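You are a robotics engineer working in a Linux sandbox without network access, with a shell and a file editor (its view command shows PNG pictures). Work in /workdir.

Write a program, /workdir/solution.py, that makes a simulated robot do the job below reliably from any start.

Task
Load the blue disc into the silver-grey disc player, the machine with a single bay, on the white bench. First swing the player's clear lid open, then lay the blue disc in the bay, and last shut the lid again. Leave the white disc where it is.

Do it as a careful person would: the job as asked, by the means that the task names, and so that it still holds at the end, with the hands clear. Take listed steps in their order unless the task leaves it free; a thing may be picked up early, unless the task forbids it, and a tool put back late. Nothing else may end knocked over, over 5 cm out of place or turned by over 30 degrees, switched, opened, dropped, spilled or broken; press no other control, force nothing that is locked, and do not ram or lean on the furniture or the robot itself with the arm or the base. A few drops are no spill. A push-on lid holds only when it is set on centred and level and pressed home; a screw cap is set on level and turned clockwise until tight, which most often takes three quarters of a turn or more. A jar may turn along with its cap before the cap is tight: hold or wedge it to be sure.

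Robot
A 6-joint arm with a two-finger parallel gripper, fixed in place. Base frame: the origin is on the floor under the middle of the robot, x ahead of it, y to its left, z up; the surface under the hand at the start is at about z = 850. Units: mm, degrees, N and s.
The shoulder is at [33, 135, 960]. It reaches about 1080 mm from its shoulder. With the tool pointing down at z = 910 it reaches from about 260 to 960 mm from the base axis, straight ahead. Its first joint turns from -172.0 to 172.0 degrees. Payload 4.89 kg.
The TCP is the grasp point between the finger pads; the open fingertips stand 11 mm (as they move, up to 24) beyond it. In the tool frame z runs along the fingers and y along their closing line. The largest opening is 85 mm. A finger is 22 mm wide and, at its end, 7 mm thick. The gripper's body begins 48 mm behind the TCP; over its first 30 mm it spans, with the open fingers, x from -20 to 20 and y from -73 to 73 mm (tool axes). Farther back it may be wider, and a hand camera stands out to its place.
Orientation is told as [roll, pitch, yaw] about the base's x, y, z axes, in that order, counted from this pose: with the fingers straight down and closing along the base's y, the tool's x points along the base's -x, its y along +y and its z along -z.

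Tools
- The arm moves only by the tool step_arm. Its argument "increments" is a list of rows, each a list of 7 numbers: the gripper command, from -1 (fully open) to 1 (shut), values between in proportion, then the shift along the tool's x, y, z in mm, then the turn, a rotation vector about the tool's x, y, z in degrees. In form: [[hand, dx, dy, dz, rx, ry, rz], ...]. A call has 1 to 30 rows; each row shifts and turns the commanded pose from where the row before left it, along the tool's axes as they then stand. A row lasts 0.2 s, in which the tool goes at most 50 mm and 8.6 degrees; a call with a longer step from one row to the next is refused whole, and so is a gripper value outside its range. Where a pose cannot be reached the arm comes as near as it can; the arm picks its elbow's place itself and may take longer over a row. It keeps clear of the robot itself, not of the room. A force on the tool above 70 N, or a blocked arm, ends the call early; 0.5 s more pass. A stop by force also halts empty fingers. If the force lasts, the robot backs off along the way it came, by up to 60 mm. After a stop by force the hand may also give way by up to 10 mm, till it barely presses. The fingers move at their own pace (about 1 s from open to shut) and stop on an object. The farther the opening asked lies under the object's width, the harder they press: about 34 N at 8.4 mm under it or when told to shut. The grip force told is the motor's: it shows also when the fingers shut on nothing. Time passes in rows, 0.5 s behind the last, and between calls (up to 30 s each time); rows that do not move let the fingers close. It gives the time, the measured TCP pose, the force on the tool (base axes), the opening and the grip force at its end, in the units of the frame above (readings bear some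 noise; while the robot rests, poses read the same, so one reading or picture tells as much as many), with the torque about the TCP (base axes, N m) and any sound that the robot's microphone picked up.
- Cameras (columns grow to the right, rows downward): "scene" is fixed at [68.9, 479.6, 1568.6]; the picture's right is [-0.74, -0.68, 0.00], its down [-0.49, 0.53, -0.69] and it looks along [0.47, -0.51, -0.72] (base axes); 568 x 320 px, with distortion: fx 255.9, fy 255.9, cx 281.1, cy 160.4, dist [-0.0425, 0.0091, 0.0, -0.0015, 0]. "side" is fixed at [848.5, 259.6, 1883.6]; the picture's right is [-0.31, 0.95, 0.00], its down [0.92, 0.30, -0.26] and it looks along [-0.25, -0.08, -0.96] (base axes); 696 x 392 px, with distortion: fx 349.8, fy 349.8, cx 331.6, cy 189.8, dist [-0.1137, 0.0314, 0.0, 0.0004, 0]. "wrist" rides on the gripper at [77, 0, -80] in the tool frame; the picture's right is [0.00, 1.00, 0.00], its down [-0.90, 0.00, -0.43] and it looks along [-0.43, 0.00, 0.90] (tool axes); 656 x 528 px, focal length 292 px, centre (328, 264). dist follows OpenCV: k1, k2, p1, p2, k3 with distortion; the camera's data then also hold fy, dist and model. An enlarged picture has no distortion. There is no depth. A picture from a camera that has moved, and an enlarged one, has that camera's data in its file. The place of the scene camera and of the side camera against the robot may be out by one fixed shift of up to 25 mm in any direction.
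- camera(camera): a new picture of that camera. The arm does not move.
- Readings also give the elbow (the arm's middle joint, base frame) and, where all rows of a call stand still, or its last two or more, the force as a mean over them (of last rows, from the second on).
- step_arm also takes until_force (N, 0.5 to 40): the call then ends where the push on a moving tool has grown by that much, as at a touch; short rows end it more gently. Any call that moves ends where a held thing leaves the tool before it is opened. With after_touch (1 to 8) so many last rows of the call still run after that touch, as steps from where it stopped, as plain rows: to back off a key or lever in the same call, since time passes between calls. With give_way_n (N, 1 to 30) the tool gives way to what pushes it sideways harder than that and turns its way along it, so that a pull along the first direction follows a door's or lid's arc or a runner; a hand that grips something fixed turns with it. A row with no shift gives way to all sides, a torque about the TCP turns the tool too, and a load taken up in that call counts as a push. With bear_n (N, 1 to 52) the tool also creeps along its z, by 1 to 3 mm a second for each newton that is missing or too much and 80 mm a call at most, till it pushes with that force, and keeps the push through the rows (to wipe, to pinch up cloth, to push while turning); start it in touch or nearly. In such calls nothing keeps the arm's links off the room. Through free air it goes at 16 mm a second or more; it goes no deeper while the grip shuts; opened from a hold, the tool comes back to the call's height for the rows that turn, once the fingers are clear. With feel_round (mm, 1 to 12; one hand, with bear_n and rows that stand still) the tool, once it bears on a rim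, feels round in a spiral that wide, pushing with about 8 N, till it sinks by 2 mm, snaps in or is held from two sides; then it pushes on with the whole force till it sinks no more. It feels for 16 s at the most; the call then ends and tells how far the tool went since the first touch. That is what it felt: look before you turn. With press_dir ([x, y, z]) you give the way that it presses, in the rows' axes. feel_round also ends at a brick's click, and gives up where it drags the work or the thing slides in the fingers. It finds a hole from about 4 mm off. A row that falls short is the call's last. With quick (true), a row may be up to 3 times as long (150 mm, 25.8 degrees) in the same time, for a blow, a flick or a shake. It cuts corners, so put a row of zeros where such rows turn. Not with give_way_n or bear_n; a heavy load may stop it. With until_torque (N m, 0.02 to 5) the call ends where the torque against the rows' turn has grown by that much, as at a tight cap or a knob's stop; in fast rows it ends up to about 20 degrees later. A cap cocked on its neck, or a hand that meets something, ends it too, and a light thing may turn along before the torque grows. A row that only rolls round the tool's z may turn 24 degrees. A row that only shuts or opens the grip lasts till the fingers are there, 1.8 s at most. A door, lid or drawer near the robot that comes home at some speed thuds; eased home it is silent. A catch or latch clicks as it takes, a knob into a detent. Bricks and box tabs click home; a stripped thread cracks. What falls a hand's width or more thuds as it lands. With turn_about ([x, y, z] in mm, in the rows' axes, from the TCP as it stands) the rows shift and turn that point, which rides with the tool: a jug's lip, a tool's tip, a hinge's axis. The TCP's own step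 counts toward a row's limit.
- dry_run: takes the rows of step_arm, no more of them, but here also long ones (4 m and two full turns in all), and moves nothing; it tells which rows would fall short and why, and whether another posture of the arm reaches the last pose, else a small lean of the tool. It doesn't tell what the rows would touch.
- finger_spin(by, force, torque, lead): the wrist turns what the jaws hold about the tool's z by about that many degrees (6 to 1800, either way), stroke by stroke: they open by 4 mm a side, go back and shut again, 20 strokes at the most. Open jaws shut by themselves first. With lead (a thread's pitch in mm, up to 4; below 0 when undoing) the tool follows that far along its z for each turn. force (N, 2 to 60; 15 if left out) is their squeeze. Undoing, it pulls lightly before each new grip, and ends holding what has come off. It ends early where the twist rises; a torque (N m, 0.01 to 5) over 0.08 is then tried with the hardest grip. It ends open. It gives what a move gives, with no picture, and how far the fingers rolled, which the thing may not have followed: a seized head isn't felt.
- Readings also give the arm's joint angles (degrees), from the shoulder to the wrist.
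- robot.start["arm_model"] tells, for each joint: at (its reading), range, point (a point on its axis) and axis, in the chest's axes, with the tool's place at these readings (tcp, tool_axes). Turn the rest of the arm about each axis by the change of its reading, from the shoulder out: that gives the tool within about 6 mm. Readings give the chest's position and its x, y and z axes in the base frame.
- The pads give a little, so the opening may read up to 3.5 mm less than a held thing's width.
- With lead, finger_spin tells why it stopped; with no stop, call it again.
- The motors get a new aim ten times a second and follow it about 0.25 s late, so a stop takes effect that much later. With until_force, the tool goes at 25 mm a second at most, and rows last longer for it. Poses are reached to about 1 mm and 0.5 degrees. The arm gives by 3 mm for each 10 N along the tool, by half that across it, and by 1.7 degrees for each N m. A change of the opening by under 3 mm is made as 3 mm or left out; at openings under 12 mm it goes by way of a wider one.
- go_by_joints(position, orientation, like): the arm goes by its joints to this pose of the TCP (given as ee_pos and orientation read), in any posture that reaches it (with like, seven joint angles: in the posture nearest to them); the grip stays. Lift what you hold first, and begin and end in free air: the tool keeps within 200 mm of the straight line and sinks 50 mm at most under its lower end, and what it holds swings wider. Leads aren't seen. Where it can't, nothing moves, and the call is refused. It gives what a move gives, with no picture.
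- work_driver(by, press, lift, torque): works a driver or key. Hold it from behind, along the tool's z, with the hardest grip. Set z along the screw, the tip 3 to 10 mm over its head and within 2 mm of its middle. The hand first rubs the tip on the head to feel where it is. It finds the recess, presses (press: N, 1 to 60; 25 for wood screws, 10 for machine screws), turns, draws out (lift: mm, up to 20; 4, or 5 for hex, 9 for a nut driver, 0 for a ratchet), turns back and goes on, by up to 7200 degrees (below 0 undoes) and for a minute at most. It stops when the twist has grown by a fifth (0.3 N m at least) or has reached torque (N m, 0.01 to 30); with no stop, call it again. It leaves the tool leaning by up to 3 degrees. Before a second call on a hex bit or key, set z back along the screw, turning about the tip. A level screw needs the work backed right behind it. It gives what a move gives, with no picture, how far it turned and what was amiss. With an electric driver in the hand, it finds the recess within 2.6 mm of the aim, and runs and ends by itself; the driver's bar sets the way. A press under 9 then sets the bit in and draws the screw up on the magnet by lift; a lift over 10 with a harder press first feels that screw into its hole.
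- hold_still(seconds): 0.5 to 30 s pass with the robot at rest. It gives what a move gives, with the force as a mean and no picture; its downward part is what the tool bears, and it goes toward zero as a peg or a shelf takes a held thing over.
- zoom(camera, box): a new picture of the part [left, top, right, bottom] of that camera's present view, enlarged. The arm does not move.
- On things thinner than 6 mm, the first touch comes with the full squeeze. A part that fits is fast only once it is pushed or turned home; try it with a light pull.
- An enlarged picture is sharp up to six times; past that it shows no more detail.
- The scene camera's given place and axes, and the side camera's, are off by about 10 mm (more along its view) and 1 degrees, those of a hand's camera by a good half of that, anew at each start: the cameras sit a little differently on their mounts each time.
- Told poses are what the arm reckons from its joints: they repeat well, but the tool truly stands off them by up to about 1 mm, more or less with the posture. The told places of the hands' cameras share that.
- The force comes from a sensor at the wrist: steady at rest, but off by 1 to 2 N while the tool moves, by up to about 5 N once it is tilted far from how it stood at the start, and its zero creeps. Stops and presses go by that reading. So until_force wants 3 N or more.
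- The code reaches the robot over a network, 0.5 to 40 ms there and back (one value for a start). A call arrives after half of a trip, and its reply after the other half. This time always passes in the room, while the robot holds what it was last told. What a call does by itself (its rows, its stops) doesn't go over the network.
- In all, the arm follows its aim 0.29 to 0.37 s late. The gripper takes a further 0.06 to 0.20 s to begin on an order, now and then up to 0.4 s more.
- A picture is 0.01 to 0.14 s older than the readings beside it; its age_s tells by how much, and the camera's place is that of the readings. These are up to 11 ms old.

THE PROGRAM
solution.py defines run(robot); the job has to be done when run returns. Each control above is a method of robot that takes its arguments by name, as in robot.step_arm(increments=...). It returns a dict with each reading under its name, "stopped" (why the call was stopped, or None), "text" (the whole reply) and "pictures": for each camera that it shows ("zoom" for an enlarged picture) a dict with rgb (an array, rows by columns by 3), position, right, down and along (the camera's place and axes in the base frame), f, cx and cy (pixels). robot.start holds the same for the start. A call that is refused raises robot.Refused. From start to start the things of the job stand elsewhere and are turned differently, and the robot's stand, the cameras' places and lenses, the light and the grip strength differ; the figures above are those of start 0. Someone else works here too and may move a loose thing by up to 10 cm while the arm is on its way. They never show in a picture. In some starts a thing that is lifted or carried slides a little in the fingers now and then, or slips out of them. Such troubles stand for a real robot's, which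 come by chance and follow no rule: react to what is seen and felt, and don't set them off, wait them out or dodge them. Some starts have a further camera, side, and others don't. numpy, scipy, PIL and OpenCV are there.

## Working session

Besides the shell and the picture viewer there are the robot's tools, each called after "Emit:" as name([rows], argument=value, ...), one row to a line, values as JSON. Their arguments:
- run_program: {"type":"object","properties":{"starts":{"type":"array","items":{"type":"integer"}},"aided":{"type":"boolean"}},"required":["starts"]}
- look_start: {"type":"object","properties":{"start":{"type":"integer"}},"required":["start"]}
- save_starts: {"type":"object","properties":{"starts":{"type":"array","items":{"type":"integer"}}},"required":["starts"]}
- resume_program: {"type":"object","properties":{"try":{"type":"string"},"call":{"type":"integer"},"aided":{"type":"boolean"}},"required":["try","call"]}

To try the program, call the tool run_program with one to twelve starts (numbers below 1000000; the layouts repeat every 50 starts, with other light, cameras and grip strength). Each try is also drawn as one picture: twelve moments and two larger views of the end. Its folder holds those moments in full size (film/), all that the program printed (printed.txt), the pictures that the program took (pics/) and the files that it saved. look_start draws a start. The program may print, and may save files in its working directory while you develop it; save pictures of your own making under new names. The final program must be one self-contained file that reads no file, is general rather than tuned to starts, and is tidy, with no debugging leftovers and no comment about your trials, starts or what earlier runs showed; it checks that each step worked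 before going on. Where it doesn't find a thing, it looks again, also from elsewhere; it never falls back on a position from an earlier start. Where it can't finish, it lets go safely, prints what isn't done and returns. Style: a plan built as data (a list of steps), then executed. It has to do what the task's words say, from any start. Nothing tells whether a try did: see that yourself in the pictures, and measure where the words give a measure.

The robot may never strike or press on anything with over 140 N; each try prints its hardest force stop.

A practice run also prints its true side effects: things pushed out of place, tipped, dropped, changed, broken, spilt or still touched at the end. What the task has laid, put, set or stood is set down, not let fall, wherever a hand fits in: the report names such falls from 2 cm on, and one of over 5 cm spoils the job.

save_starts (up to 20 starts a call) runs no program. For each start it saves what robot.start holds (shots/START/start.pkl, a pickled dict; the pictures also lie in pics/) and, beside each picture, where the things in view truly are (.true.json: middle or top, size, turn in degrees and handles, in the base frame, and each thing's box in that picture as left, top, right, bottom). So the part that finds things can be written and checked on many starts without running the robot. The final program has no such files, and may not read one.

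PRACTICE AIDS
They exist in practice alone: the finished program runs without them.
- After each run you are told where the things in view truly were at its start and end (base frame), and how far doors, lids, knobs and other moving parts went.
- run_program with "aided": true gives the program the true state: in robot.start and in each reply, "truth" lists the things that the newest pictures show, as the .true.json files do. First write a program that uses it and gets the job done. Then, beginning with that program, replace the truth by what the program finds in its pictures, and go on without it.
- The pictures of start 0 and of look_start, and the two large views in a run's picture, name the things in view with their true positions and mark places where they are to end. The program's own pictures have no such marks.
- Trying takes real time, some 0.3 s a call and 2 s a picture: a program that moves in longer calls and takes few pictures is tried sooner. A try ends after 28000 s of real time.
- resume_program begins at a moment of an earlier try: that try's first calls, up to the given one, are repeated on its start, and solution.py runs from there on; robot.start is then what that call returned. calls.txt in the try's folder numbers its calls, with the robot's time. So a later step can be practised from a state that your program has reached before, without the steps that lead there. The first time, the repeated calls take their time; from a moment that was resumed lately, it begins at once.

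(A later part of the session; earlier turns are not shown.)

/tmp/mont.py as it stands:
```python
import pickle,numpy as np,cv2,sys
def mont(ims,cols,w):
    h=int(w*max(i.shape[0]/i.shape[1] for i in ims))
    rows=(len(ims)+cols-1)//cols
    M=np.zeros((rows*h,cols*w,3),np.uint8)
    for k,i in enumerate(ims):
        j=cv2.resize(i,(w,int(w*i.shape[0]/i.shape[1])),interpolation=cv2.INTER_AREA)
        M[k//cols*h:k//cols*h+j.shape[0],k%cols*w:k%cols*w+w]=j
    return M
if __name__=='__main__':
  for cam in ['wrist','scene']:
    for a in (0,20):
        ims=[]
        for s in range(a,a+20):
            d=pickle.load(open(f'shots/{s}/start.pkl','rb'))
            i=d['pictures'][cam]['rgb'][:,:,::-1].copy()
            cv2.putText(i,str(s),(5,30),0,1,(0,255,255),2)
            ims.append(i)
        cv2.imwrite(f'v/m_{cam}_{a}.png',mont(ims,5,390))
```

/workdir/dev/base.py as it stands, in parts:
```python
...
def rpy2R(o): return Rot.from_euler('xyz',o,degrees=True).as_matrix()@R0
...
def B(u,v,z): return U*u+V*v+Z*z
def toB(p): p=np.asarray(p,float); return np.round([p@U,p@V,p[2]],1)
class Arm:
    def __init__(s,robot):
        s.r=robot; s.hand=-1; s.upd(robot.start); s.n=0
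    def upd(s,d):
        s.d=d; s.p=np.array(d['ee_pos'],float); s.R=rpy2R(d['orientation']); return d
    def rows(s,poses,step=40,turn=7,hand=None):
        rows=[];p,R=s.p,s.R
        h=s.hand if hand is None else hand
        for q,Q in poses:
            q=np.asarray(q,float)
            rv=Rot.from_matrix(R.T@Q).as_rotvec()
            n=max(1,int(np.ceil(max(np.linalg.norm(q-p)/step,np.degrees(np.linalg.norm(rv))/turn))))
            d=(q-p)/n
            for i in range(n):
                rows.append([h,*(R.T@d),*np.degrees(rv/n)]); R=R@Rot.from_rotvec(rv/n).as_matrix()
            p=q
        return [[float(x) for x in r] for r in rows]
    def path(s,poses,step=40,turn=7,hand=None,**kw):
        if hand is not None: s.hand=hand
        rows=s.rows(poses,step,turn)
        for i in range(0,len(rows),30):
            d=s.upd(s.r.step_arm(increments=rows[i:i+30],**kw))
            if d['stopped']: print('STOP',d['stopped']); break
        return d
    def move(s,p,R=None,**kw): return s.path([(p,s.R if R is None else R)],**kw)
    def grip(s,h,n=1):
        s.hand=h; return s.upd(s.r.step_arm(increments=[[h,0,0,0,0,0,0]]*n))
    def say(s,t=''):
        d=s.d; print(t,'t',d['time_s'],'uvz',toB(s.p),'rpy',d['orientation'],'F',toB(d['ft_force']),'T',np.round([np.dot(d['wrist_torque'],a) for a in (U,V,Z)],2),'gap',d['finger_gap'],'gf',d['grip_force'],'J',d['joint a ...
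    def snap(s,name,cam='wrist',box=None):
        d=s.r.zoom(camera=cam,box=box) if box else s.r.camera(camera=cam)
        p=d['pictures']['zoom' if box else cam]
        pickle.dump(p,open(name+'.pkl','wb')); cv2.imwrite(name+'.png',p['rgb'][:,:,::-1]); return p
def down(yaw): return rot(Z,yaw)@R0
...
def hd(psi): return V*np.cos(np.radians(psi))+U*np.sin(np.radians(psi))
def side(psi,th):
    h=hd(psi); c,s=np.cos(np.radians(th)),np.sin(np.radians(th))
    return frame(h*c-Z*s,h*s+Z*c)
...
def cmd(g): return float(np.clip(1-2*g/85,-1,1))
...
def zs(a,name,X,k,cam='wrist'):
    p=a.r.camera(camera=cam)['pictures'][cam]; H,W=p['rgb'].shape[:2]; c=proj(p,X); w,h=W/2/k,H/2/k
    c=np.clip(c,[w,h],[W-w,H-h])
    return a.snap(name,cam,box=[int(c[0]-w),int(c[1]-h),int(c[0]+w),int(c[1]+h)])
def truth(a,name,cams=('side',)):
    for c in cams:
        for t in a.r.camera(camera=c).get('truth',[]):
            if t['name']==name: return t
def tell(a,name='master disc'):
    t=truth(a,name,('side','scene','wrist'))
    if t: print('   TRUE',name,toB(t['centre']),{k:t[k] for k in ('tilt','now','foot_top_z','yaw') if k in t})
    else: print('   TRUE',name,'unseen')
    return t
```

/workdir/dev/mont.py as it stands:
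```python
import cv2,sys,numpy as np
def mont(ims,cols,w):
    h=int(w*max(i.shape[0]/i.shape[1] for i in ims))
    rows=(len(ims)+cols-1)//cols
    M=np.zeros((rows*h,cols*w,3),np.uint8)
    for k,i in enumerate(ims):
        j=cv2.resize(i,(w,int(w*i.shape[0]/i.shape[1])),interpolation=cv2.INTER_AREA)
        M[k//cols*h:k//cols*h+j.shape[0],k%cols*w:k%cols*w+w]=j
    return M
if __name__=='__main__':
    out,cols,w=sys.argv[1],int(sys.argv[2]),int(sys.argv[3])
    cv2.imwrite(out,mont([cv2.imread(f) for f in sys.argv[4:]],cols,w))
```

View /workdir/v/a.png

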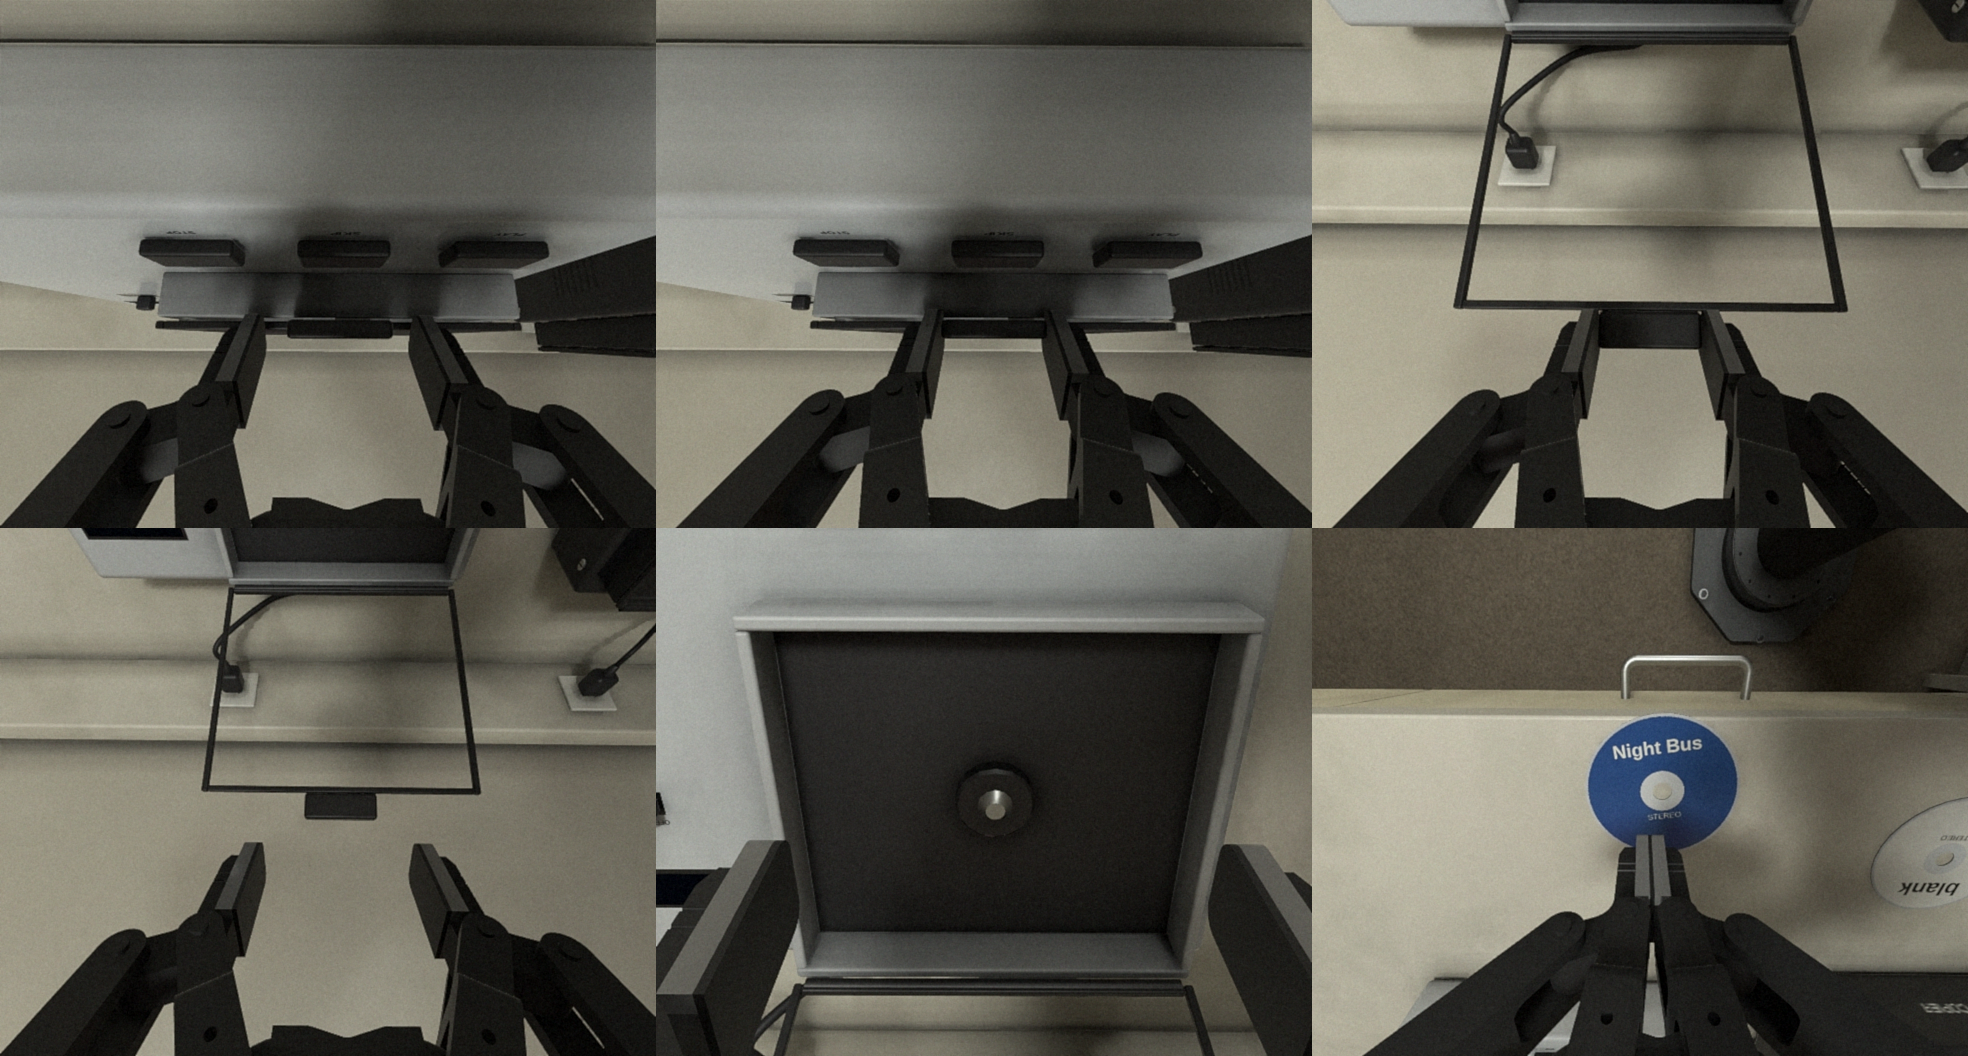

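```bash
cd /workdir; cat runs/006_start1/calls.txt | tr '\n' ';'; cat > dev/e1.py <<'E'
def run(robot):
    a=Arm(robot)
    a.hand=1
    d=np.array(tell(a)['centre'])
    a.move(d+Z*120,down(45),hand=1)
    for k,(mode,F,sp,dirn) in enumerate([('bear',5,5,U),('bear',10,5,U),('bear',10,2,-U),('pos',1.5,5,-U),('pos',3,5,U),('pos',3,10,V),('bear',15,5,-V)]):
        d=np.array(tell(a)['centre'])
        p=d+V*15
        a.move(p+Z*(24+8),down(45))
        a.move(p+Z*(24-6),step=2,until_force=4); a.say('touch')
        n=int(50/sp)
        if mode=='bear':
            a.upd(robot.step_arm(increments=[[1,0,0,0,0,0,0]]*5,bear_n=F)); a.say('press')
        else:
            a.upd(robot.step_arm(increments=[[1,0,0,F,0,0,0]]+[[1,0,0,0,0,0,0]]*2)); a.say('press')
        st=a.R.T@dirn*sp; st[2]=0; p0=a.p
        a.upd(robot.step_arm(increments=[[1,*st,0,0,0]]*n,**({'bear_n':F} if mode=='bear' else {}))); a.say('drag')
        p1=a.p
        a.move(a.p+Z*20)
        print('==',mode,F,sp,'tool',toB(p1-p0),'disc',toB(np.array(tell(a)['centre'])-d))
E
cat dev/base.py dev/e1.py > solution.py
```

```text
1 2.6 s step_arm;2 4.8 s step_arm;3 7.1 s step_arm;4 7.1 s camera;5 9.5 s step_arm;6 9.5 s camera;7 12.5 s step_arm;8 12.5 s camera;9 15.5 s step_arm;10 15.5 s camera;11 18.4 s step_arm;12 18.4 s camera;13 21.6 s step_arm;14 21.6 s camera;15 24.5 s step_arm;16 24.5 s camera;17 24.5 s camera;18 26.6 s step_arm;19 27.6 s step_arm;20 27.6 s camera;21 27.6 s camera;22 29.5 s step_arm;23 30.7 s step_arm;24 30.7 s camera;25 30.7 s zoom;26 32.4 s step_arm;27 32.4 s camera;28 34.2 s step_arm;29 35.4 s step_arm;30 37.7 s step_arm;31 38.7 s hold_still;32 42.3 s step_arm;33 42.3 s camera;34 43.5 s step_arm;35 43.5 s camera;36 43.6 s camera;
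```

Emit:
resume_program(try="runs/006_start1", call=26, aided=true)

```text
start 1: the program ran to its end; ended at 89 s after 51 calls; force stops 0; side effects: none; picture: runs/007_start1/film.png
truly, at the start (base frame, mm): player lid middle [800.0, 234.0, 936.0], turned to -0.0 degrees (shut 0.0, open 100.0); master disc middle [501.0, 50.0, 851.0], turned 143.0 degrees; player bay top [803.0, 237.0, 910.0], turned -45.0 degrees; copier start button middle [520.0, 336.0, 928.0], slid to -0.0 (shut 0.0, open 3.0)
truly, at the end (base frame, mm): player lid middle [868.0, 302.0, 1019.0], turned to 98.5 degrees (shut 0.0, open 100.0); master disc middle [540.0, 30.0, 851.0], turned 144.0 degrees; player bay top [803.0, 237.0, 910.0], turned -45.0 degrees; store bench second drawer middle [559.0, 106.0, 727.0], slid to 0.0 (shut 0.0, open 360.0); player play button middle [681.0, 186.0, 913.0], slid to -0.0 (shut 0.0, open 3.0); player skip button middle [716.0, 151.0, 913.0], slid to -0.0 (shut 0.0, open 3.0); player stop button middle [752.0, 115.0, 913.0], slid to -0.0 (shut 0.0, open 3.0); blank disc middle [364.0, 223.0, 851.0], turned -45.0 degrees; copier start button middle [520.0, 336.0, 928.0], slid to -0.0 (shut 0.0, open 3.0); disc player middle [817.0, 180.0, 891.0], turned -45.0 degrees; player power switch middle [907.0, 139.0, 916.0], slid to 0.0 (shut 0.0, open 14.0); disc copy lid middle [598.0, 438.0, 951.0], turned to -0.0 degrees (shut 0.0, open 100.0); disc copier middle [506.0, 477.0, 898.0], turned -45.0 degrees
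truly, parts that move: player lid turns from 0 (shut) to 100 (open) degrees: -0 at the start, -0 to 98.5 on the way, 98.5 at the end; copier start button slides from 0 (shut) to 3 (open) mm: -0 at the start, -0 to -0 on the way, -0 at the end; player skip button slides from 0 (shut) to 3 (open) mm: -0 at the start, -0 to -0 on the way, -0 at the end; player stop button slides from 0 (shut) to 3 (open) mm: -0 at the start, -0 to -0 on the way, -0 at the end; player play button slides from 0 (shut) to 3 (open) mm: -0 at the start, -0 to -0 on the way, -0 at the end; player power switch slides from 0 (shut) to 14 (open) mm: 0 at the start, 0 to 0 on the way, 0 at the end; disc copy lid turns from 0 (shut) to 100 (open) degrees: -0 at the start, -0 to -0 on the way, -0 at the end; store bench second drawer slides from 0 (shut) to 360 (open) mm: 0 at the start, 0 to 0 on the way, 0 at the end
.08  0.01] gap 0.0 gf 19.9 J [-8.4, 6.5, 0.0, 126.1, 132.6, 89.7, -53.4] None
drag t 74.3 uvz [361.8 411.6 875.1] rpy [0.3, -0.2, 44.9] F [-3.5 -0.6 10.2] T [-0.05 -0.02  0.01] gap 0.0 gf 20.3 J [-12.0, 10.4, 0.0, 121.2, 131.5, 89.6, -56.9] None
   TRUE master disc [357.1 399.5 851. ] {'tilt': 0, 'foot_top_z': [850.0, 851.0], 'yaw': 144.0}
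== pos 3 5 tool [49.4  0.4 -0.1] disc [45.3  2.8  0. ]
   TRUE master disc [357.1 399.5 851. ] {'tilt': 0, 'foot_top_z': [850.0, 851.0], 'yaw': 144.0}
STOP stopped in row 6: the force on the tool changed by as much as was asked; the commanded pose now lies on the row's line, as far along as the tool got
touch t 77.8 uvz [357.  414.3 875.3] rpy [-0.2, 0.0, 45.4] F [0.2 0.5 0.9] T [-0.07  0.03  0.01] gap 0.0 gf 23.1 J [-11.1, 10.2, 0.0, 121.6, 132.0, 90.1, -56.6] stopped in row 6: the force on the tool changed by as much as was asked; the commanded pose now lies on the row's line, as far along as the tool got
press t 79.0 uvz [357.1 414.4 875.1] rpy [-0.3, -0.1, 45.4] F [-1.1 -0.8  8.1] T [-0.04  0.06  0.01] gap 0.0 gf 19.7 J [-11.1, 10.2, 0.0, 121.6, 132.1, 90.1, -56.6] None
drag t 80.5 uvz [357.7 464.5 875.2] rpy [-0.3, 0.0, 45.4] F [ 0.4 -2.2  8.6] T [-0.08  0.05 -0.01] gap 0.0 gf 20.3 J [-6.4, 15.0, 0.0, 115.3, 130.6, 90.2, -51.8] None
   TRUE master disc [359.2 445.5 851. ] {'tilt': 0, 'foot_top_z': [850.0, 851.0], 'yaw': 144.0}
== pos 3 10 tool [ 0.6 50.1  0.1] disc [ 2.1 46.   0. ]
   TRUE master disc [359.2 445.5 851. ] {'tilt': 0, 'foot_top_z': [850.0, 851.0], 'yaw': 144.0}
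STOP stopped in row 6: the force on the tool changed by as much as was asked; the commanded pose now lies on the row's line, as far along as the tool got
touch t 84.0 uvz [359.5 460.3 875.7] rpy [0.0, 0.4, 44.9] F [0.1 0.1 0.8] T [-0.04 -0.    0.02] gap 0.0 gf 19.7 J [-6.8, 14.9, 0.0, 115.3, 129.9, 90.3, -51.8] stopped in row 6: the force on the tool changed by as much as was asked; the commanded pose now lies on the row's line, as far along as the tool got
press t 85.6 uvz [359.6 460.4 875.3] rpy [-0.1, 0.3, 44.9] F [-2.5 -2.3 14.7] T [-0.07  0.1   0.02] gap 0.0 gf 19.9 J [-6.8, 14.9, 0.0, 115.4, 130.2, 90.3, -51.8] None
drag t 88.2 uvz [360.3 412.2 875.1] rpy [-0.3, -0.2, 45.0] F [-0.2  5.2 14.4] T [-0.03  0.    0.01] gap 0.0 gf 19.7 J [-11.6, 10.3, 0.0, 121.6, 132.2, 90.0, -56.6] None
   TRUE master disc [360.6 403.1 851. ] {'tilt': 0, 'foot_top_z': [850.0, 851.0], 'yaw': 144.0}
== bear 15 5 tool [  0.8 -48.2  -0.2] disc [  1.4 -42.4   0. ]
```

```bash
cd /workdir; grep -E "^(==|press|drag|touch)" runs/007_start1/printed.txt | cut -c1-125
```

```text
touch t 37.2 uvz [319.6 405.2 875.3] rpy [0.0, 0.1, 45.4] F [0.4 0.6 1.1] T [-0.09  0.04  0.01] gap 0.0 gf 20.0 J [-9.4, 6.4,
press t 38.8 uvz [319.  405.1 875.2] rpy [0.0, 0.1, 45.4] F [ 0.4 -0.3  3. ] T [0.   0.07 0.  ] gap 0.0 gf 20.3 J [-9.4, 6.4,
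drag t 41.4 uvz [368.7 405.2 875.3] rpy [0.1, 0.1, 45.4] F [-1.8  0.8  6.7] T [-0.09  0.08  0.  ] gap 0.0 gf 20.4 J [-12.9, 1
== bear 5 5 tool [49.7  0.1  0.1] disc [38.2  2.8  0. ]
touch t 45.0 uvz [357.3 407.5 875.2] rpy [0.0, 0.1, 44.9] F [0.  0.  1.1] T [ 0.01 -0.05  0.  ] gap 0.0 gf 19.9 J [-11.9, 9.7
press t 46.6 uvz [357.4 407.6 875. ] rpy [0.0, 0.1, 44.9] F [-1.8 -1.   8.8] T [-0.05 -0.02 -0.01] gap 0.0 gf 20.0 J [-11.9, 
drag t 49.2 uvz [407.  407.7 875.4] rpy [0.1, 0.0, 45.0] F [-2.1 -0.1  8.6] T [0.02 0.12 0.  ] gap 0.0 gf 19.7 J [-15.0, 13.8
== bear 10 5 tool [49.6  0.1  0.4] disc [43.8  1.4  0. ]
touch t 52.6 uvz [400.6 408.8 875.4] rpy [0.0, 0.1, 44.9] F [-0.1 -0.5  1. ] T [ 0.06 -0.03  0.03] gap 0.0 gf 19.6 J [-14.5, 
press t 54.2 uvz [400.7 408.9 875.1] rpy [0.0, 0.0, 44.9] F [-1.5 -1.3 10.5] T [0.   0.08 0.  ] gap 0.0 gf 20.0 J [-14.5, 13.
drag t 59.8 uvz [352.6 409.1 875.2] rpy [-0.3, -0.1, 44.9] F [3.  1.  8.7] T [-0.06  0.    0.  ] gap 0.0 gf 19.6 J [-11.3, 9.
== bear 10 2 tool [-48.2   0.2   0.1] disc [-45.3   1.4   0. ]
touch t 63.1 uvz [355.4 410.1 875.5] rpy [0.0, 0.4, 44.9] F [0.1 0.6 0.4] T [-0.08  0.01  0.01] gap 0.0 gf 20.5 J [-11.4, 9.9
press t 64.3 uvz [355.4 410.1 875.3] rpy [0.0, 0.4, 44.9] F [-0.2 -0.4  3.2] T [0.03 0.01 0.  ] gap 0.0 gf 19.4 J [-11.4, 9.9
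drag t 66.9 uvz [306.5 410.7 875.2] rpy [-0.1, 0.3, 44.9] F [ 2.  -0.4  5.6] T [0.01 0.01 0.01] gap 0.0 gf 19.7 J [-7.6, 6.1,
== pos 1.5 5 tool [-48.9   0.6  -0.1] disc [-43.8   1.4   0. ]
touch t 70.5 uvz [312.3 411.3 875.5] rpy [0.2, -0.3, 44.9] F [0.4 0.3 0.6] T [-0.05  0.04  0.01] gap 0.0 gf 19.7 J [-8.4, 6.4
press t 71.7 uvz [312.4 411.3 875.2] rpy [0.2, -0.3, 44.9] F [-0.8 -0.8  7.8] T [-0.06  0.08  0.01] gap 0.0 gf 19.9 J [-8.4, 
drag t 74.3 uvz [361.8 411.6 875.1] rpy [0.3, -0.2, 44.9] F [-3.5 -0.6 10.2] T [-0.05 -0.02  0.01] gap 0.0 gf 20.3 J [-12.0, 
== pos 3 5 tool [49.4  0.4 -0.1] disc [45.3  2.8  0. ]
touch t 77.8 uvz [357.  414.3 875.3] rpy [-0.2, 0.0, 45.4] F [0.2 0.5 0.9] T [-0.07  0.03  0.01] gap 0.0 gf 23.1 J [-11.1, 10
press t 79.0 uvz [357.1 414.4 875.1] rpy [-0.3, -0.1, 45.4] F [-1.1 -0.8  8.1] T [-0.04  0.06  0.01] gap 0.0 gf 19.7 J [-11.1
drag t 80.5 uvz [357.7 464.5 875.2] rpy [-0.3, 0.0, 45.4] F [ 0.4 -2.2  8.6] T [-0.08  0.05 -0.01] gap 0.0 gf 20.3 J [-6.4, 1
== pos 3 10 tool [ 0.6 50.1  0.1] disc [ 2.1 46.   0. ]
touch t 84.0 uvz [359.5 460.3 875.7] rpy [0.0, 0.4, 44.9] F [0.1 0.1 0.8] T [-0.04 -0.    0.02] gap 0.0 gf 19.7 J [-6.8, 14.9
press t 85.6 uvz [359.6 460.4 875.3] rpy [-0.1, 0.3, 44.9] F [-2.5 -2.3 14.7] T [-0.07  0.1   0.02] gap 0.0 gf 19.9 J [-6.8, 
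drag t 88.2 uvz [360.3 412.2 875.1] rpy [-0.3, -0.2, 45.0] F [-0.2  5.2 14.4] T [-0.03  0.    0.01] gap 0.0 gf 19.7 J [-11.6,
== bear 15 5 tool [  0.8 -48.2  -0.2] disc [  1.4 -42.4   0. ]
```

```bash
cd /workdir; python3 - <<'E'
s=open('dev/base.py').read()
a=s.index('class Arm'); b=s.index('    def move(')
s=s[:a]+'''class Arm:
    def __init__(s,robot):
        s.r=robot; s.hand=-1; s.upd(robot.start); s.sync()
    def sync(s): s.cp,s.cR=s.p.copy(),s.R.copy()
    def upd(s,d):
        s.d=d; s.p=np.array(d['ee_pos'],float); s.R=rpy2R(d['orientation']); return d
    def rows(s,poses,step=40,turn=7,hand=None):
        rows=[];p,R=s.cp,s.cR
        h=s.hand if hand is None else hand
        for q,Q in poses:
            q=np.asarray(q,float)
            rv=Rot.from_matrix(R.T@Q).as_rotvec()
            n=max(1,int(np.ceil(max(np.linalg.norm(q-p)/step,np.degrees(np.linalg.norm(rv))/turn))))
            d=(q-p)/n
            for i in range(n):
                rows.append([h,*(R.T@d),*np.degrees(rv/n)]); R=R@Rot.from_rotvec(rv/n).as_matrix()
            p=q
        return [[float(x) for x in r] for r in rows]
    def path(s,poses,step=40,turn=7,hand=None,**kw):
        if hand is not None: s.hand=hand
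        rows=s.rows(poses,step,turn)
        for i in range(0,len(rows),30):
            d=s.upd(s.r.step_arm(increments=rows[i:i+30],**kw))
            if d['stopped']: print('STOP',d['stopped']); s.sync(); return d
        s.cp,s.cR=np.array(poses[-1][0],float),poses[-1][1]
        if np.linalg.norm(s.cp-s.p)>8: print('OFF',d['text']); s.sync()
        return d
'''+s[b:].replace("s.R if R is None","s.cR if R is None").replace("'rpy',d['orientation']","'err',toB(s.p-s.cp),np.degrees(Rot.from_matrix(s.R@s.cR.T).as_rotvec()).round(1)").replace(",'J',d['joint angles'],d['stopped'])",",'J',[int(x) for x in d['joint angles']],[(k,d[k]) for k in d if 'sound' in k or 'hear' in k])")
open('dev/base.py','w').write(s)
E
cat > dev/e1.py <<'E'
bay=np.array([803,237,910.]); EDGE=295
def run(robot):
    a=Arm(robot)
    a.hand=1
    d=np.array(tell(a)['centre'])
    a.move(d+Z*120,down(45),hand=1); a.say()
    goal=B(420,EDGE+22,851)
    for k in range(3):
        d=np.array(tell(a)['centre'])
        if np.linalg.norm(d-goal)<4: break
        p=d+V*15
        a.move(p+Z*(24+8),down(45)); a.say()
        a.move(p+Z*(24-6),step=2,until_force=4); a.say('touch')
        a.move(a.cp-Z*3)
        a.move(a.cp+goal-d,step=8); a.say('drag')
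        a.move(a.cp+Z*20); a.say()
    a.move(d+Z*130,down(45),hand=-1); a.say()
    a.snap('a1')
    d=np.array(tell(a)['centre'])
    psi=-20; h=hd(psi)
    tcp=d-h*(60-13+24)-Z*0.4
    a.path([(tcp+Z*200,side(psi,90)),(tcp+Z*100-h*40,side(psi,30)),(tcp-h*40,side(psi,0))],hand=cmd(25)); a.say('before')
    a.snap('a2')
    a.move(tcp,step=8,until_force=4); a.say('in')
    a.snap('a3')
    a.grip(1,4); a.say('grip'); print(a.d['text']); tell(a)
    a.snap('a4')
    a.move(tcp+Z*100,step=15); a.say('lift'); tell(a)
    a.snap('a5')
    a.path([(tcp+Z*200+V*100,side(psi,55)),(bay-V*150+Z*200,side(0,55)),(bay-V*70+Z*110,side(0,24))],step=25,turn=5); a.say('over'); tell(a)
    a.snap('a6')
E
cat dev/base.py dev/e1.py > solution.py
```

```text
(no output)
```

Emit:
resume_program(try="runs/006_start1", call=26, aided=true)

```text
start 1: the program ran to its end; ended at 72 s after 36 calls; force stops 0; side effects: disc master is still touched; picture: runs/008_start1/film.png
truly, at the start (base frame, mm): player lid middle [800.0, 234.0, 936.0], turned to -0.0 degrees (shut 0.0, open 100.0); master disc middle [501.0, 50.0, 851.0], turned 143.0 degrees; player bay top [803.0, 237.0, 910.0], turned -45.0 degrees; copier start button middle [520.0, 336.0, 928.0], slid to -0.0 (shut 0.0, open 3.0)
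truly, at the end (base frame, mm): player lid middle [868.0, 302.0, 1019.0], turned to 98.5 degrees (shut 0.0, open 100.0); master disc middle [799.0, 232.0, 991.0], turned 123.0 degrees; player bay top [803.0, 237.0, 910.0], turned -45.0 degrees; player skip button middle [716.0, 151.0, 913.0], slid to -0.0 (shut 0.0, open 3.0); player play button middle [681.0, 186.0, 913.0], slid to -0.0 (shut 0.0, open 3.0); player stop button middle [752.0, 115.0, 913.0], slid to -0.0 (shut 0.0, open 3.0); disc player middle [817.0, 180.0, 891.0], turned -45.0 degrees; player power switch middle [907.0, 139.0, 916.0], slid to 0.0 (shut 0.0, open 14.0); player mains cord middle [946.0, 285.0, 876.0]; copier start button middle [520.0, 336.0, 928.0], slid to -0.0 (shut 0.0, open 3.0); disc copy lid middle [598.0, 438.0, 951.0], turned to -0.0 degrees (shut 0.0, open 100.0); player mains plug middle [1033.0, 290.0, 905.0], turned -45.0 degrees; store bench second drawer middle [559.0, 106.0, 727.0], slid to 0.0 (shut 0.0, open 360.0); disc copier middle [506.0, 477.0, 898.0], turned -45.0 degrees; copier mains plug middle [729.0, 594.0, 905.0], turned -45.0 degrees; blank disc middle [364.0, 223.0, 851.0], turned -45.0 degrees
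truly, parts that move: player lid turns from 0 (shut) to 100 (open) degrees: -0 at the start, -0 to 98.5 on the way, 98.5 at the end; copier start button slides from 0 (shut) to 3 (open) mm: -0 at the start, -0 to -0 on the way, -0 at the end; player skip button slides from 0 (shut) to 3 (open) mm: -0 at the start, -0 to -0 on the way, -0 at the end; player stop button slides from 0 (shut) to 3 (open) mm: -0 at the start, -0 to -0 on the way, -0 at the end; player play button slides from 0 (shut) to 3 (open) mm: -0 at the start, -0 to -0 on the way, -0 at the end; player power switch slides from 0 (shut) to 14 (open) mm: 0 at the start, 0 to 0 on the way, 0 at the end; disc copy lid turns from 0 (shut) to 100 (open) degrees: -0 at the start, -0 to -0 on the way, -0 at the end; store bench second drawer slides from 0 (shut) to 360 (open) mm: 0 at the start, 0 to 0 on the way, 0 at the end
J [-23, 8, 0, 122, 130, 90, -68] []
STOP stopped in row 6: the force on the tool changed by as much as was asked; the commanded pose now lies on the row's line, as far along as the tool got
touch t 50.5 uvz [419.3 338.  875.4] err [0. 0. 0.] [0. 0. 0.] F [0.1 0.1 0.4] T [-0.03  0.01  0.02] gap 0.0 gf 21.7 J [-23, 9, 0, 122, 132, 90, -68] []
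drag t 52.1 uvz [420.2 333.  875.2] err [-0.5  0.5  2.8] [ 0.1 -0.2  0.1] F [-1.2  2.5  8.4] T [-0.03  0.03  0.  ] gap 0.0 gf 19.6 J [-23, 8, 0, 123, 132, 90, -68] []
 t 53.0 uvz [419.3 331.9 892.4] err [-1.4 -0.6 -0. ] [0. 0. 0.] F [0.3 0.3 0.4] T [-0.06  0.04 -0.02] gap 0.0 gf 23.1 J [-23, 7, 0, 122, 129, 90, -68] []
 t 54.2 uvz [418.  322.2 981.3] err [-0.6 -0.2  0.3] [ 0.1 -0.1 -0.1] F [0.  0.6 0.5] T [-0.08 -0.    0.  ] gap 69.8 gf 0.0 J [-25, -1, 0, 115, 114, 89, -69] []
   TRUE master disc [419.3 318.9 851. ] {'tilt': 0, 'foot_top_z': [850.0, 851.0], 'yaw': 143.0}
before t 59.8 uvz [456.2 214.3 850.1] err [-1.1 -0.3 -0.5] [ 0.  -0.1  0.1] F [-3.1  1.8  1.3] T [-0.13 -0.06 -0.46] gap 25.1 gf 0.2 J [-66, 40, 0, 107, 58, 42, -90] []
in t 62.1 uvz [442.9 251.8 850. ] err [-0.7 -0.4 -0.6] [-0.  -0.1  0.1] F [-3.   1.8  1.5] T [-0.14 -0.07 -0.45] gap 25.1 gf 0.1 J [-63, 39, 0, 110, 60, 38, -90] []
grip t 64.1 uvz [442.6 251.9 850.3] err [-0.9 -0.3 -0.3] [ 0.  -0.2  0.1] F [-3.2  1.6  3.7] T [-0.04 -0.09 -0.5 ] gap 1.2 gf 22.8 J [-63, 39, 0, 110, 59, 38, -90] []
time_s: 64.1
ee_pos: [491.1, -134.9, 850.3]
orientation: [90.1, -0.2, -24.9]
ft_force: [-1.1, 3.4, 3.7]
mean force: [-1.17, 3.49, 2.96]
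wrist_torque: [-0.09, -0.04, -0.5]
finger_gap: 1.2
grip_force: 22.8
joint angles: [-63.2, 39.2, 0.0, 110.7, 59.8, 38.3, -90.3]
elbow: [187.9, -236.9, 1289.0]
joints allow a turn about the tool's z of: [260.0, -80.0]
chest position: [-0.0, 0.2, 960.0]
chest axes: [[1.0, 0.0, 0.0], [0.0, 1.0, 0.0], [0.0, 0.0, 1.0]]
   TRUE master disc [419.3 318.9 851. ] {'tilt': 1, 'foot_top_z': [849.0, 852.0], 'yaw': 142.0}
lift t 66.2 uvz [442.6 252.4 949.7] err [-1.   0.2 -0.9] [-0.1 -0.   0.1] F [-3.3  1.6  1.3] T [-0.14 -0.06 -0.5 ] gap 1.2 gf 22.8 J [-63, 27, 0, 109, 47, 38, -90] []
   TRUE master disc [419.3 318.9 950. ] {'tilt': 0, 'foot_top_z': [949.0, 950.0], 'yaw': 142.0}
over t 72.5 uvz [ 399.4  665.5 1020.2] err [-0.8  0.1  0.2] [ 0.1  0.1 -0.2] F [-2.2  2.8 -0.4] T [-0.1  -0.16 -0.39] gap 1.2 gf 22.9 J [-11, 28, 0, 110, 190, 40, 59] []
   TRUE master disc [400.9 729.  991. ] {'tilt': 24, 'foot_top_z': [961.0, 1021.0], 'yaw': 123.0}
```

```bash
cd /workdir; head -32 runs/008_start1/printed.txt | cut -c1-170; python3 dev/mont.py v/a.png 3 656 runs/008_start1/a?.png; cat runs/008_start1/calls.txt | tail -5
```

```text
   TRUE master disc [318.9 389.6 851. ] {'tilt': 0, 'foot_top_z': [850.0, 851.0], 'yaw': 143.0}
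 t 34.2 uvz [319.5 390.  969.9] err [ 0.6  0.4 -1.1] [ 0.1 -0.2 -0. ] F [0.  0.  0.2] T [-0.01  0.01  0.01] gap 0.0 gf 23.0 J [-11, -4, 0, 120, 116, 89, -56] []
   TRUE master disc [318.9 389.6 851. ] {'tilt': 0, 'foot_top_z': [850.0, 851.0], 'yaw': 143.0}
 t 35.4 uvz [319.  404.9 882.7] err [ 0.1  0.3 -0.3] [-0.1  0.1 -0. ] F [0.4 0.5 0.6] T [-0.07  0.04  0.03] gap 0.0 gf 22.7 J [-9, 5, 0, 125, 131, 90, -54] []
STOP stopped in row 6: the force on the tool changed by as much as was asked; the commanded pose now lies on the row's line, as far along as the tool got
touch t 37.1 uvz [319.7 405.4 875.3] err [0. 0. 0.] [0. 0. 0.] F [0.  0.3 0.7] T [-0.06 -0.01  0.02] gap 0.0 gf 20.7 J [-9, 6, 0, 126, 132, 90, -54] []
drag t 41.7 uvz [419.7 333.9 875.4] err [-1.   1.1  3.1] [0.2 0.1 0. ] F [-2.7  1.7 10.1] T [-0.01  0.06  0.01] gap 0.0 gf 20.4 J [-23, 9, 0, 123, 132, 89, -68] []
 t 42.5 uvz [419.5 333.5 891.3] err [-1.3  0.7 -1. ] [-0.  -0.  -0.1] F [0.3 0.6 0.3] T [-0.09  0.04  0.  ] gap 0.0 gf 23.0 J [-23, 7, 0, 122, 129, 90, -68] []
   TRUE master disc [406.6 335.9 851. ] {'tilt': 0, 'foot_top_z': [850.0, 851.0], 'yaw': 142.0}
 t 43.4 uvz [405.7 351.6 882.2] err [-0.8  0.7 -0.8] [0.2 0.1 0.4] F [ 0.4 -0.6  0.5] T [0.07 0.07 0.01] gap 0.0 gf 23.1 J [-21, 8, 0, 122, 130, 89, -66] []
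STOP stopped in row 6: the force on the tool changed by as much as was asked; the commanded pose now lies on the row's line, as far along as the tool got
touch t 45.1 uvz [405.7 351.4 875.4] err [0. 0. 0.] [0. 0. 0.] F [0.5 0.4 1.4] T [-0.06  0.06  0.02] gap 0.0 gf 20.3 J [-21, 9, 0, 122, 131, 89, -66] []
drag t 47.1 uvz [418.8 333.1 875.3] err [-0.3  0.6  2.9] [ 0.1 -0.1  0.1] F [-1.8  1.9  8.6] T [0.03 0.04 0.01] gap 0.0 gf 19.7 J [-23, 8, 0, 123, 131, 89, -69] []
 t 47.9 uvz [419.  332.8 892. ] err [-0.   0.3 -0.4] [0. 0. 0.] F [0.2 0.5 0.6] T [-0.08  0.04 -0.01] gap 0.0 gf 22.9 J [-23, 7, 0, 122, 128, 89, -69] []
   TRUE master disc [418.6 322.4 851. ] {'tilt': 0, 'foot_top_z': [850.0, 851.0], 'yaw': 142.0}
 t 48.8 uvz [419.  337.9 882.2] err [ 0.4  0.5 -0.8] [-0.2  0.1 -0.1] F [0.2 0.4 0.1] T [-0.05  0.02  0.01] gap 0.0 gf 22.8 J [-23, 8, 0, 122, 130, 90, -68] []
STOP stopped in row 6: the force on the tool changed by as much as was asked; the commanded pose now lies on the row's line, as far along as the tool got
touch t 50.5 uvz [419.3 338.  875.4] err [0. 0. 0.] [0. 0. 0.] F [0.1 0.1 0.4] T [-0.03  0.01  0.02] gap 0.0 gf 21.7 J [-23, 9, 0, 122, 132, 90, -68] []
drag t 52.1 uvz [420.2 333.  875.2] err [-0.5  0.5  2.8] [ 0.1 -0.2  0.1] F [-1.2  2.5  8.4] T [-0.03  0.03  0.  ] gap 0.0 gf 19.6 J [-23, 8, 0, 123, 132, 90, -68] []
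 t 53.0 uvz [419.3 331.9 892.4] err [-1.4 -0.6 -0. ] [0. 0. 0.] F [0.3 0.3 0.4] T [-0.06  0.04 -0.02] gap 0.0 gf 23.1 J [-23, 7, 0, 122, 129, 90, -68] []
 t 54.2 uvz [418.  322.2 981.3] err [-0.6 -0.2  0.3] [ 0.1 -0.1 -0.1] F [0.  0.6 0.5] T [-0.08 -0.    0.  ] gap 69.8 gf 0.0 J [-25, -1, 0, 115, 114, 89, -69] []
   TRUE master disc [419.3 318.9 851. ] {'tilt': 0, 'foot_top_z': [850.0, 851.0], 'yaw': 143.0}
before t 59.8 uvz [456.2 214.3 850.1] err [-1.1 -0.3 -0.5] [ 0.  -0.1  0.1] F [-3.1  1.8  1.3] T [-0.13 -0.06 -0.46] gap 25.1 gf 0.2 J [-66, 40, 0, 107, 58, 42, -90] []
in t 62.1 uvz [442.9 251.8 850. ] err [-0.7 -0.4 -0.6] [-0.  -0.1  0.1] F [-3.   1.8  1.5] T [-0.14 -0.07 -0.45] gap 25.1 gf 0.1 J [-63, 39, 0, 110, 60, 38, -90] []
grip t 64.1 uvz [442.6 251.9 850.3] err [-0.9 -0.3 -0.3] [ 0.  -0.2  0.1] F [-3.2  1.6  3.7] T [-0.04 -0.09 -0.5 ] gap 1.2 gf 22.8 J [-63, 39, 0, 110, 59, 38, -90] []
time_s: 64.1
ee_pos: [491.1, -134.9, 850.3]
orientation: [90.1, -0.2, -24.9]
ft_force: [-1.1, 3.4, 3.7]
mean force: [-1.17, 3.49, 2.96]
wrist_torque: [-0.09, -0.04, -0.5]
finger_gap: 1.2
58 66.2 s camera
59 66.2 s camera
60 72.5 s step_arm
61 72.5 s camera
62 72.5 s camera
```

View /workdir/v/a.png

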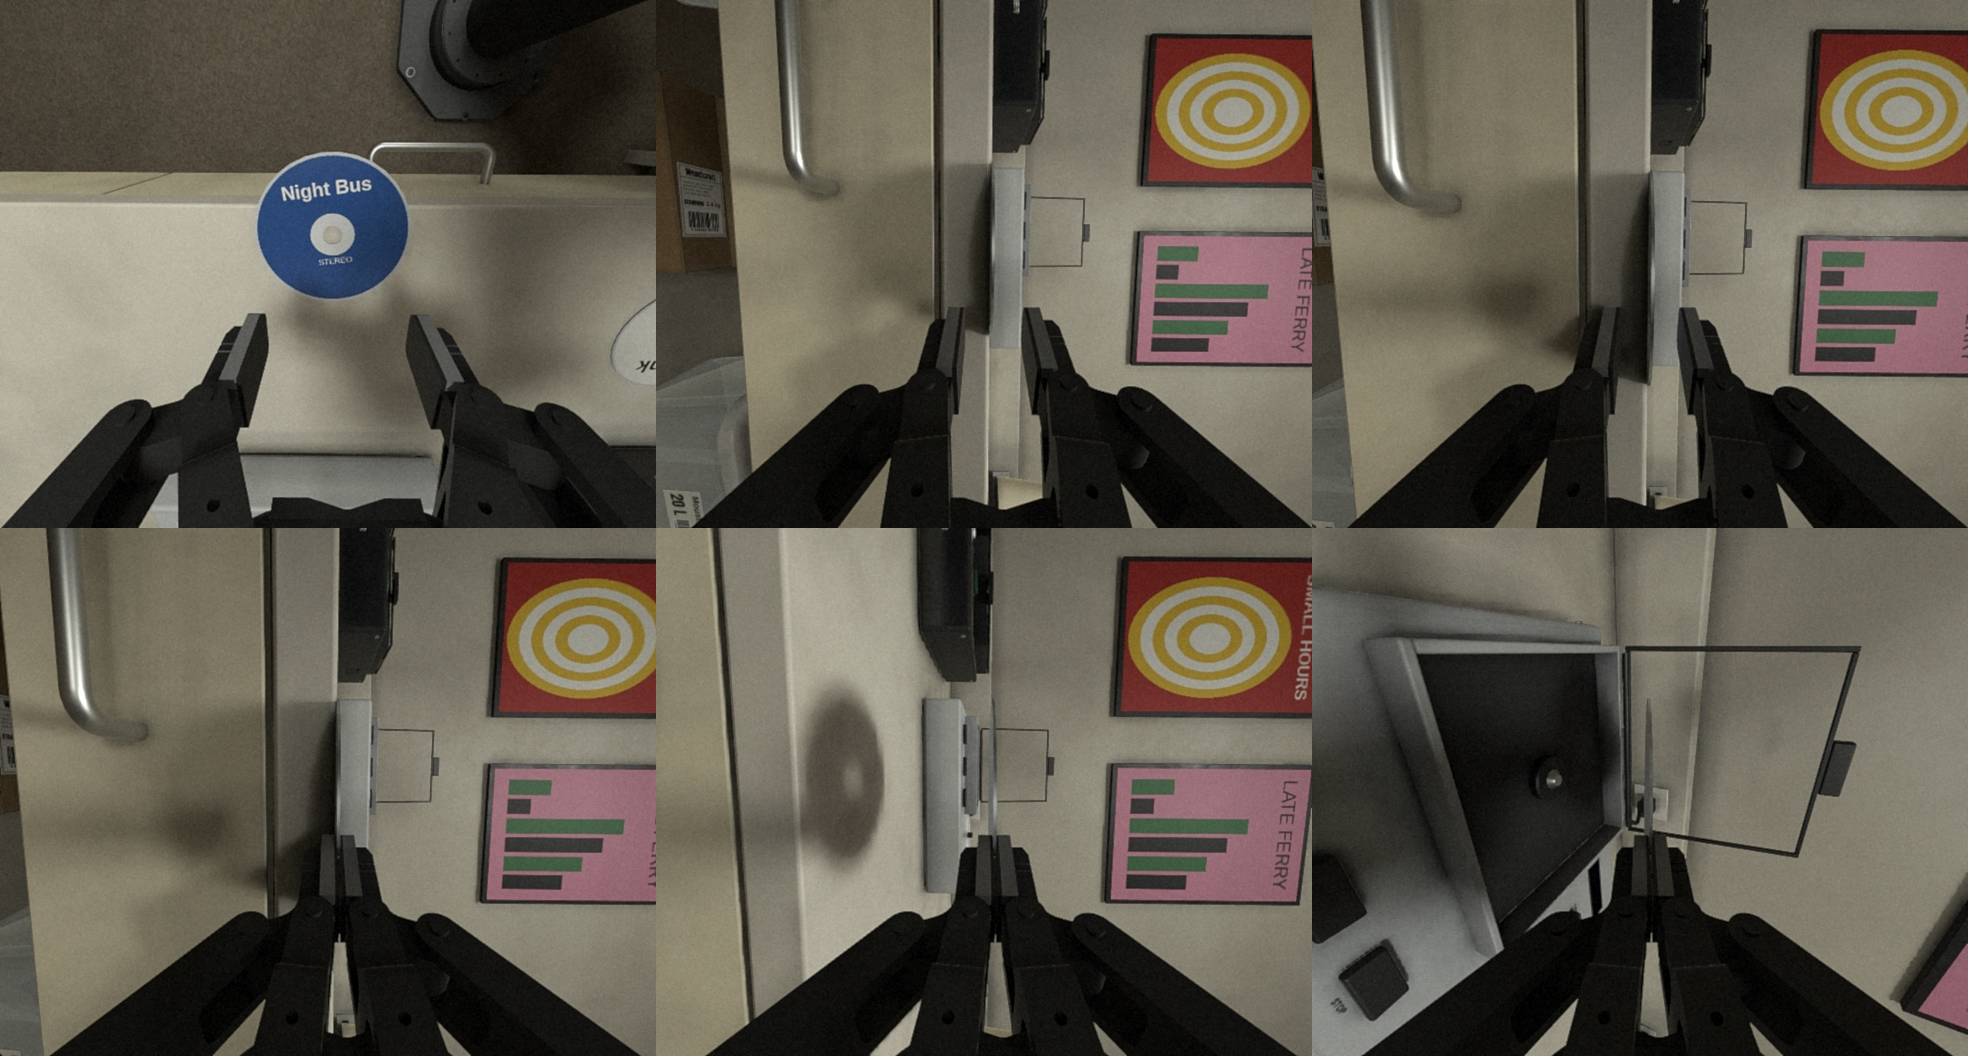

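View /workdir/runs/008_start1/film.png

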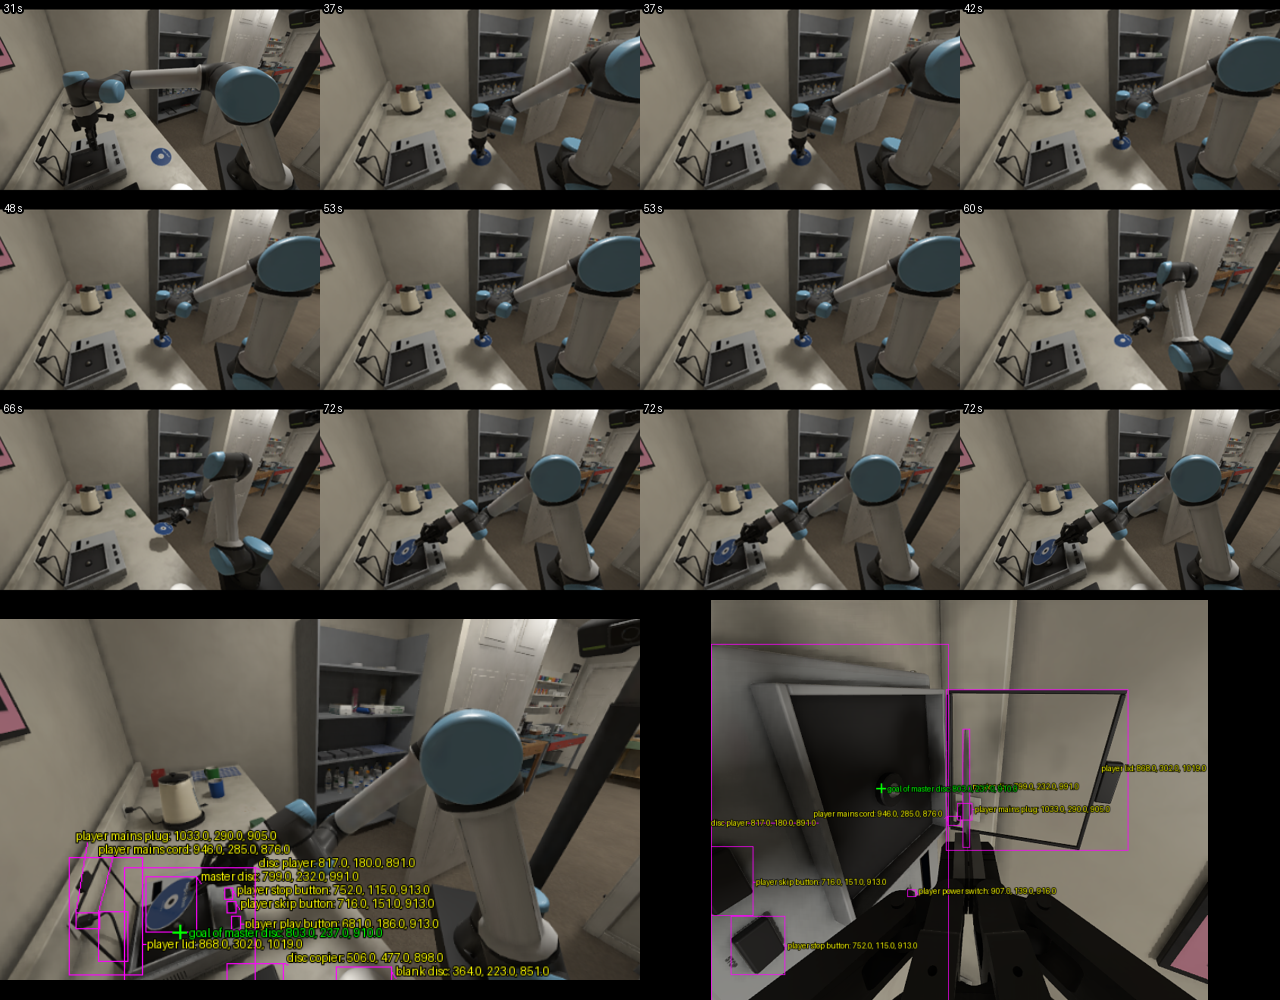

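```bash
cd /workdir; cat > dev/e1.py <<'E'
bay=np.array([803,237,910.]); EDGE=295
def rel(a,h):
    t=truth(a,'master disc',('side','scene','wrist')); d=np.array(t['centre'])-bay
    print('      disc along %.1f across %.1f z %.1f tilt %s'%(d@h,d@np.cross(h,Z),d[2],t['tilt']),t['foot_top_z'])
def run(robot):
    a=Arm(robot); a.hand=1
    psi=40; h=hd(psi); th=24; reach=70
    def pose(rim,th,g):
        R=side(psi,th); return rim-R[:,2]*(reach-60)+R[:,1]*g/2,R
    far=bay+h*60+Z*1
    def rim(al): return far-h*120*np.cos(np.radians(al))+Z*120*np.sin(np.radians(al))
    a.path([pose(rim(th)+Z*70,th,0)],step=20,turn=5); a.say('over'); rel(a,h)
    a.path([pose(rim(th)+Z*1,th,0)],step=8,until_force=4); a.say('down'); rel(a,h)
    a.snap('a1'); zs(a,'b1',bay,4,'scene')
    a.path([pose(rim(th)+Z*1,th,12)],hand=cmd(14)); a.grip(a.hand,2); a.say('loose'); rel(a,h)
    a.snap('a2'); zs(a,'b2',bay,4,'scene')
    a.path([pose(rim(16),40,14)],step=5,turn=3,until_force=4); a.say('low'); rel(a,h)
    a.snap('a3'); zs(a,'b3',bay,4,'scene')
    a.path([pose(rim(8),48,14)],step=3,turn=3,until_force=4); a.say('low'); rel(a,h)
    a.snap('a4'); zs(a,'b4',bay,4,'scene')
    a.move(a.cp-a.cR[:,2]*8-h*3,step=3,until_force=4); a.say('back'); rel(a,h)
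    a.snap('a5'); zs(a,'b5',bay,4,'scene')
    a.move(a.cp-a.cR[:,2]*10-h*3,step=3,until_force=4); a.say('back'); rel(a,h)
    a.move(a.cp-a.cR[:,2]*40,step=8); a.say('back'); rel(a,h)
    a.snap('a6'); zs(a,'b6',bay,4,'scene')
E
cat dev/base.py dev/e1.py > solution.py
```

```text
(no output)
```

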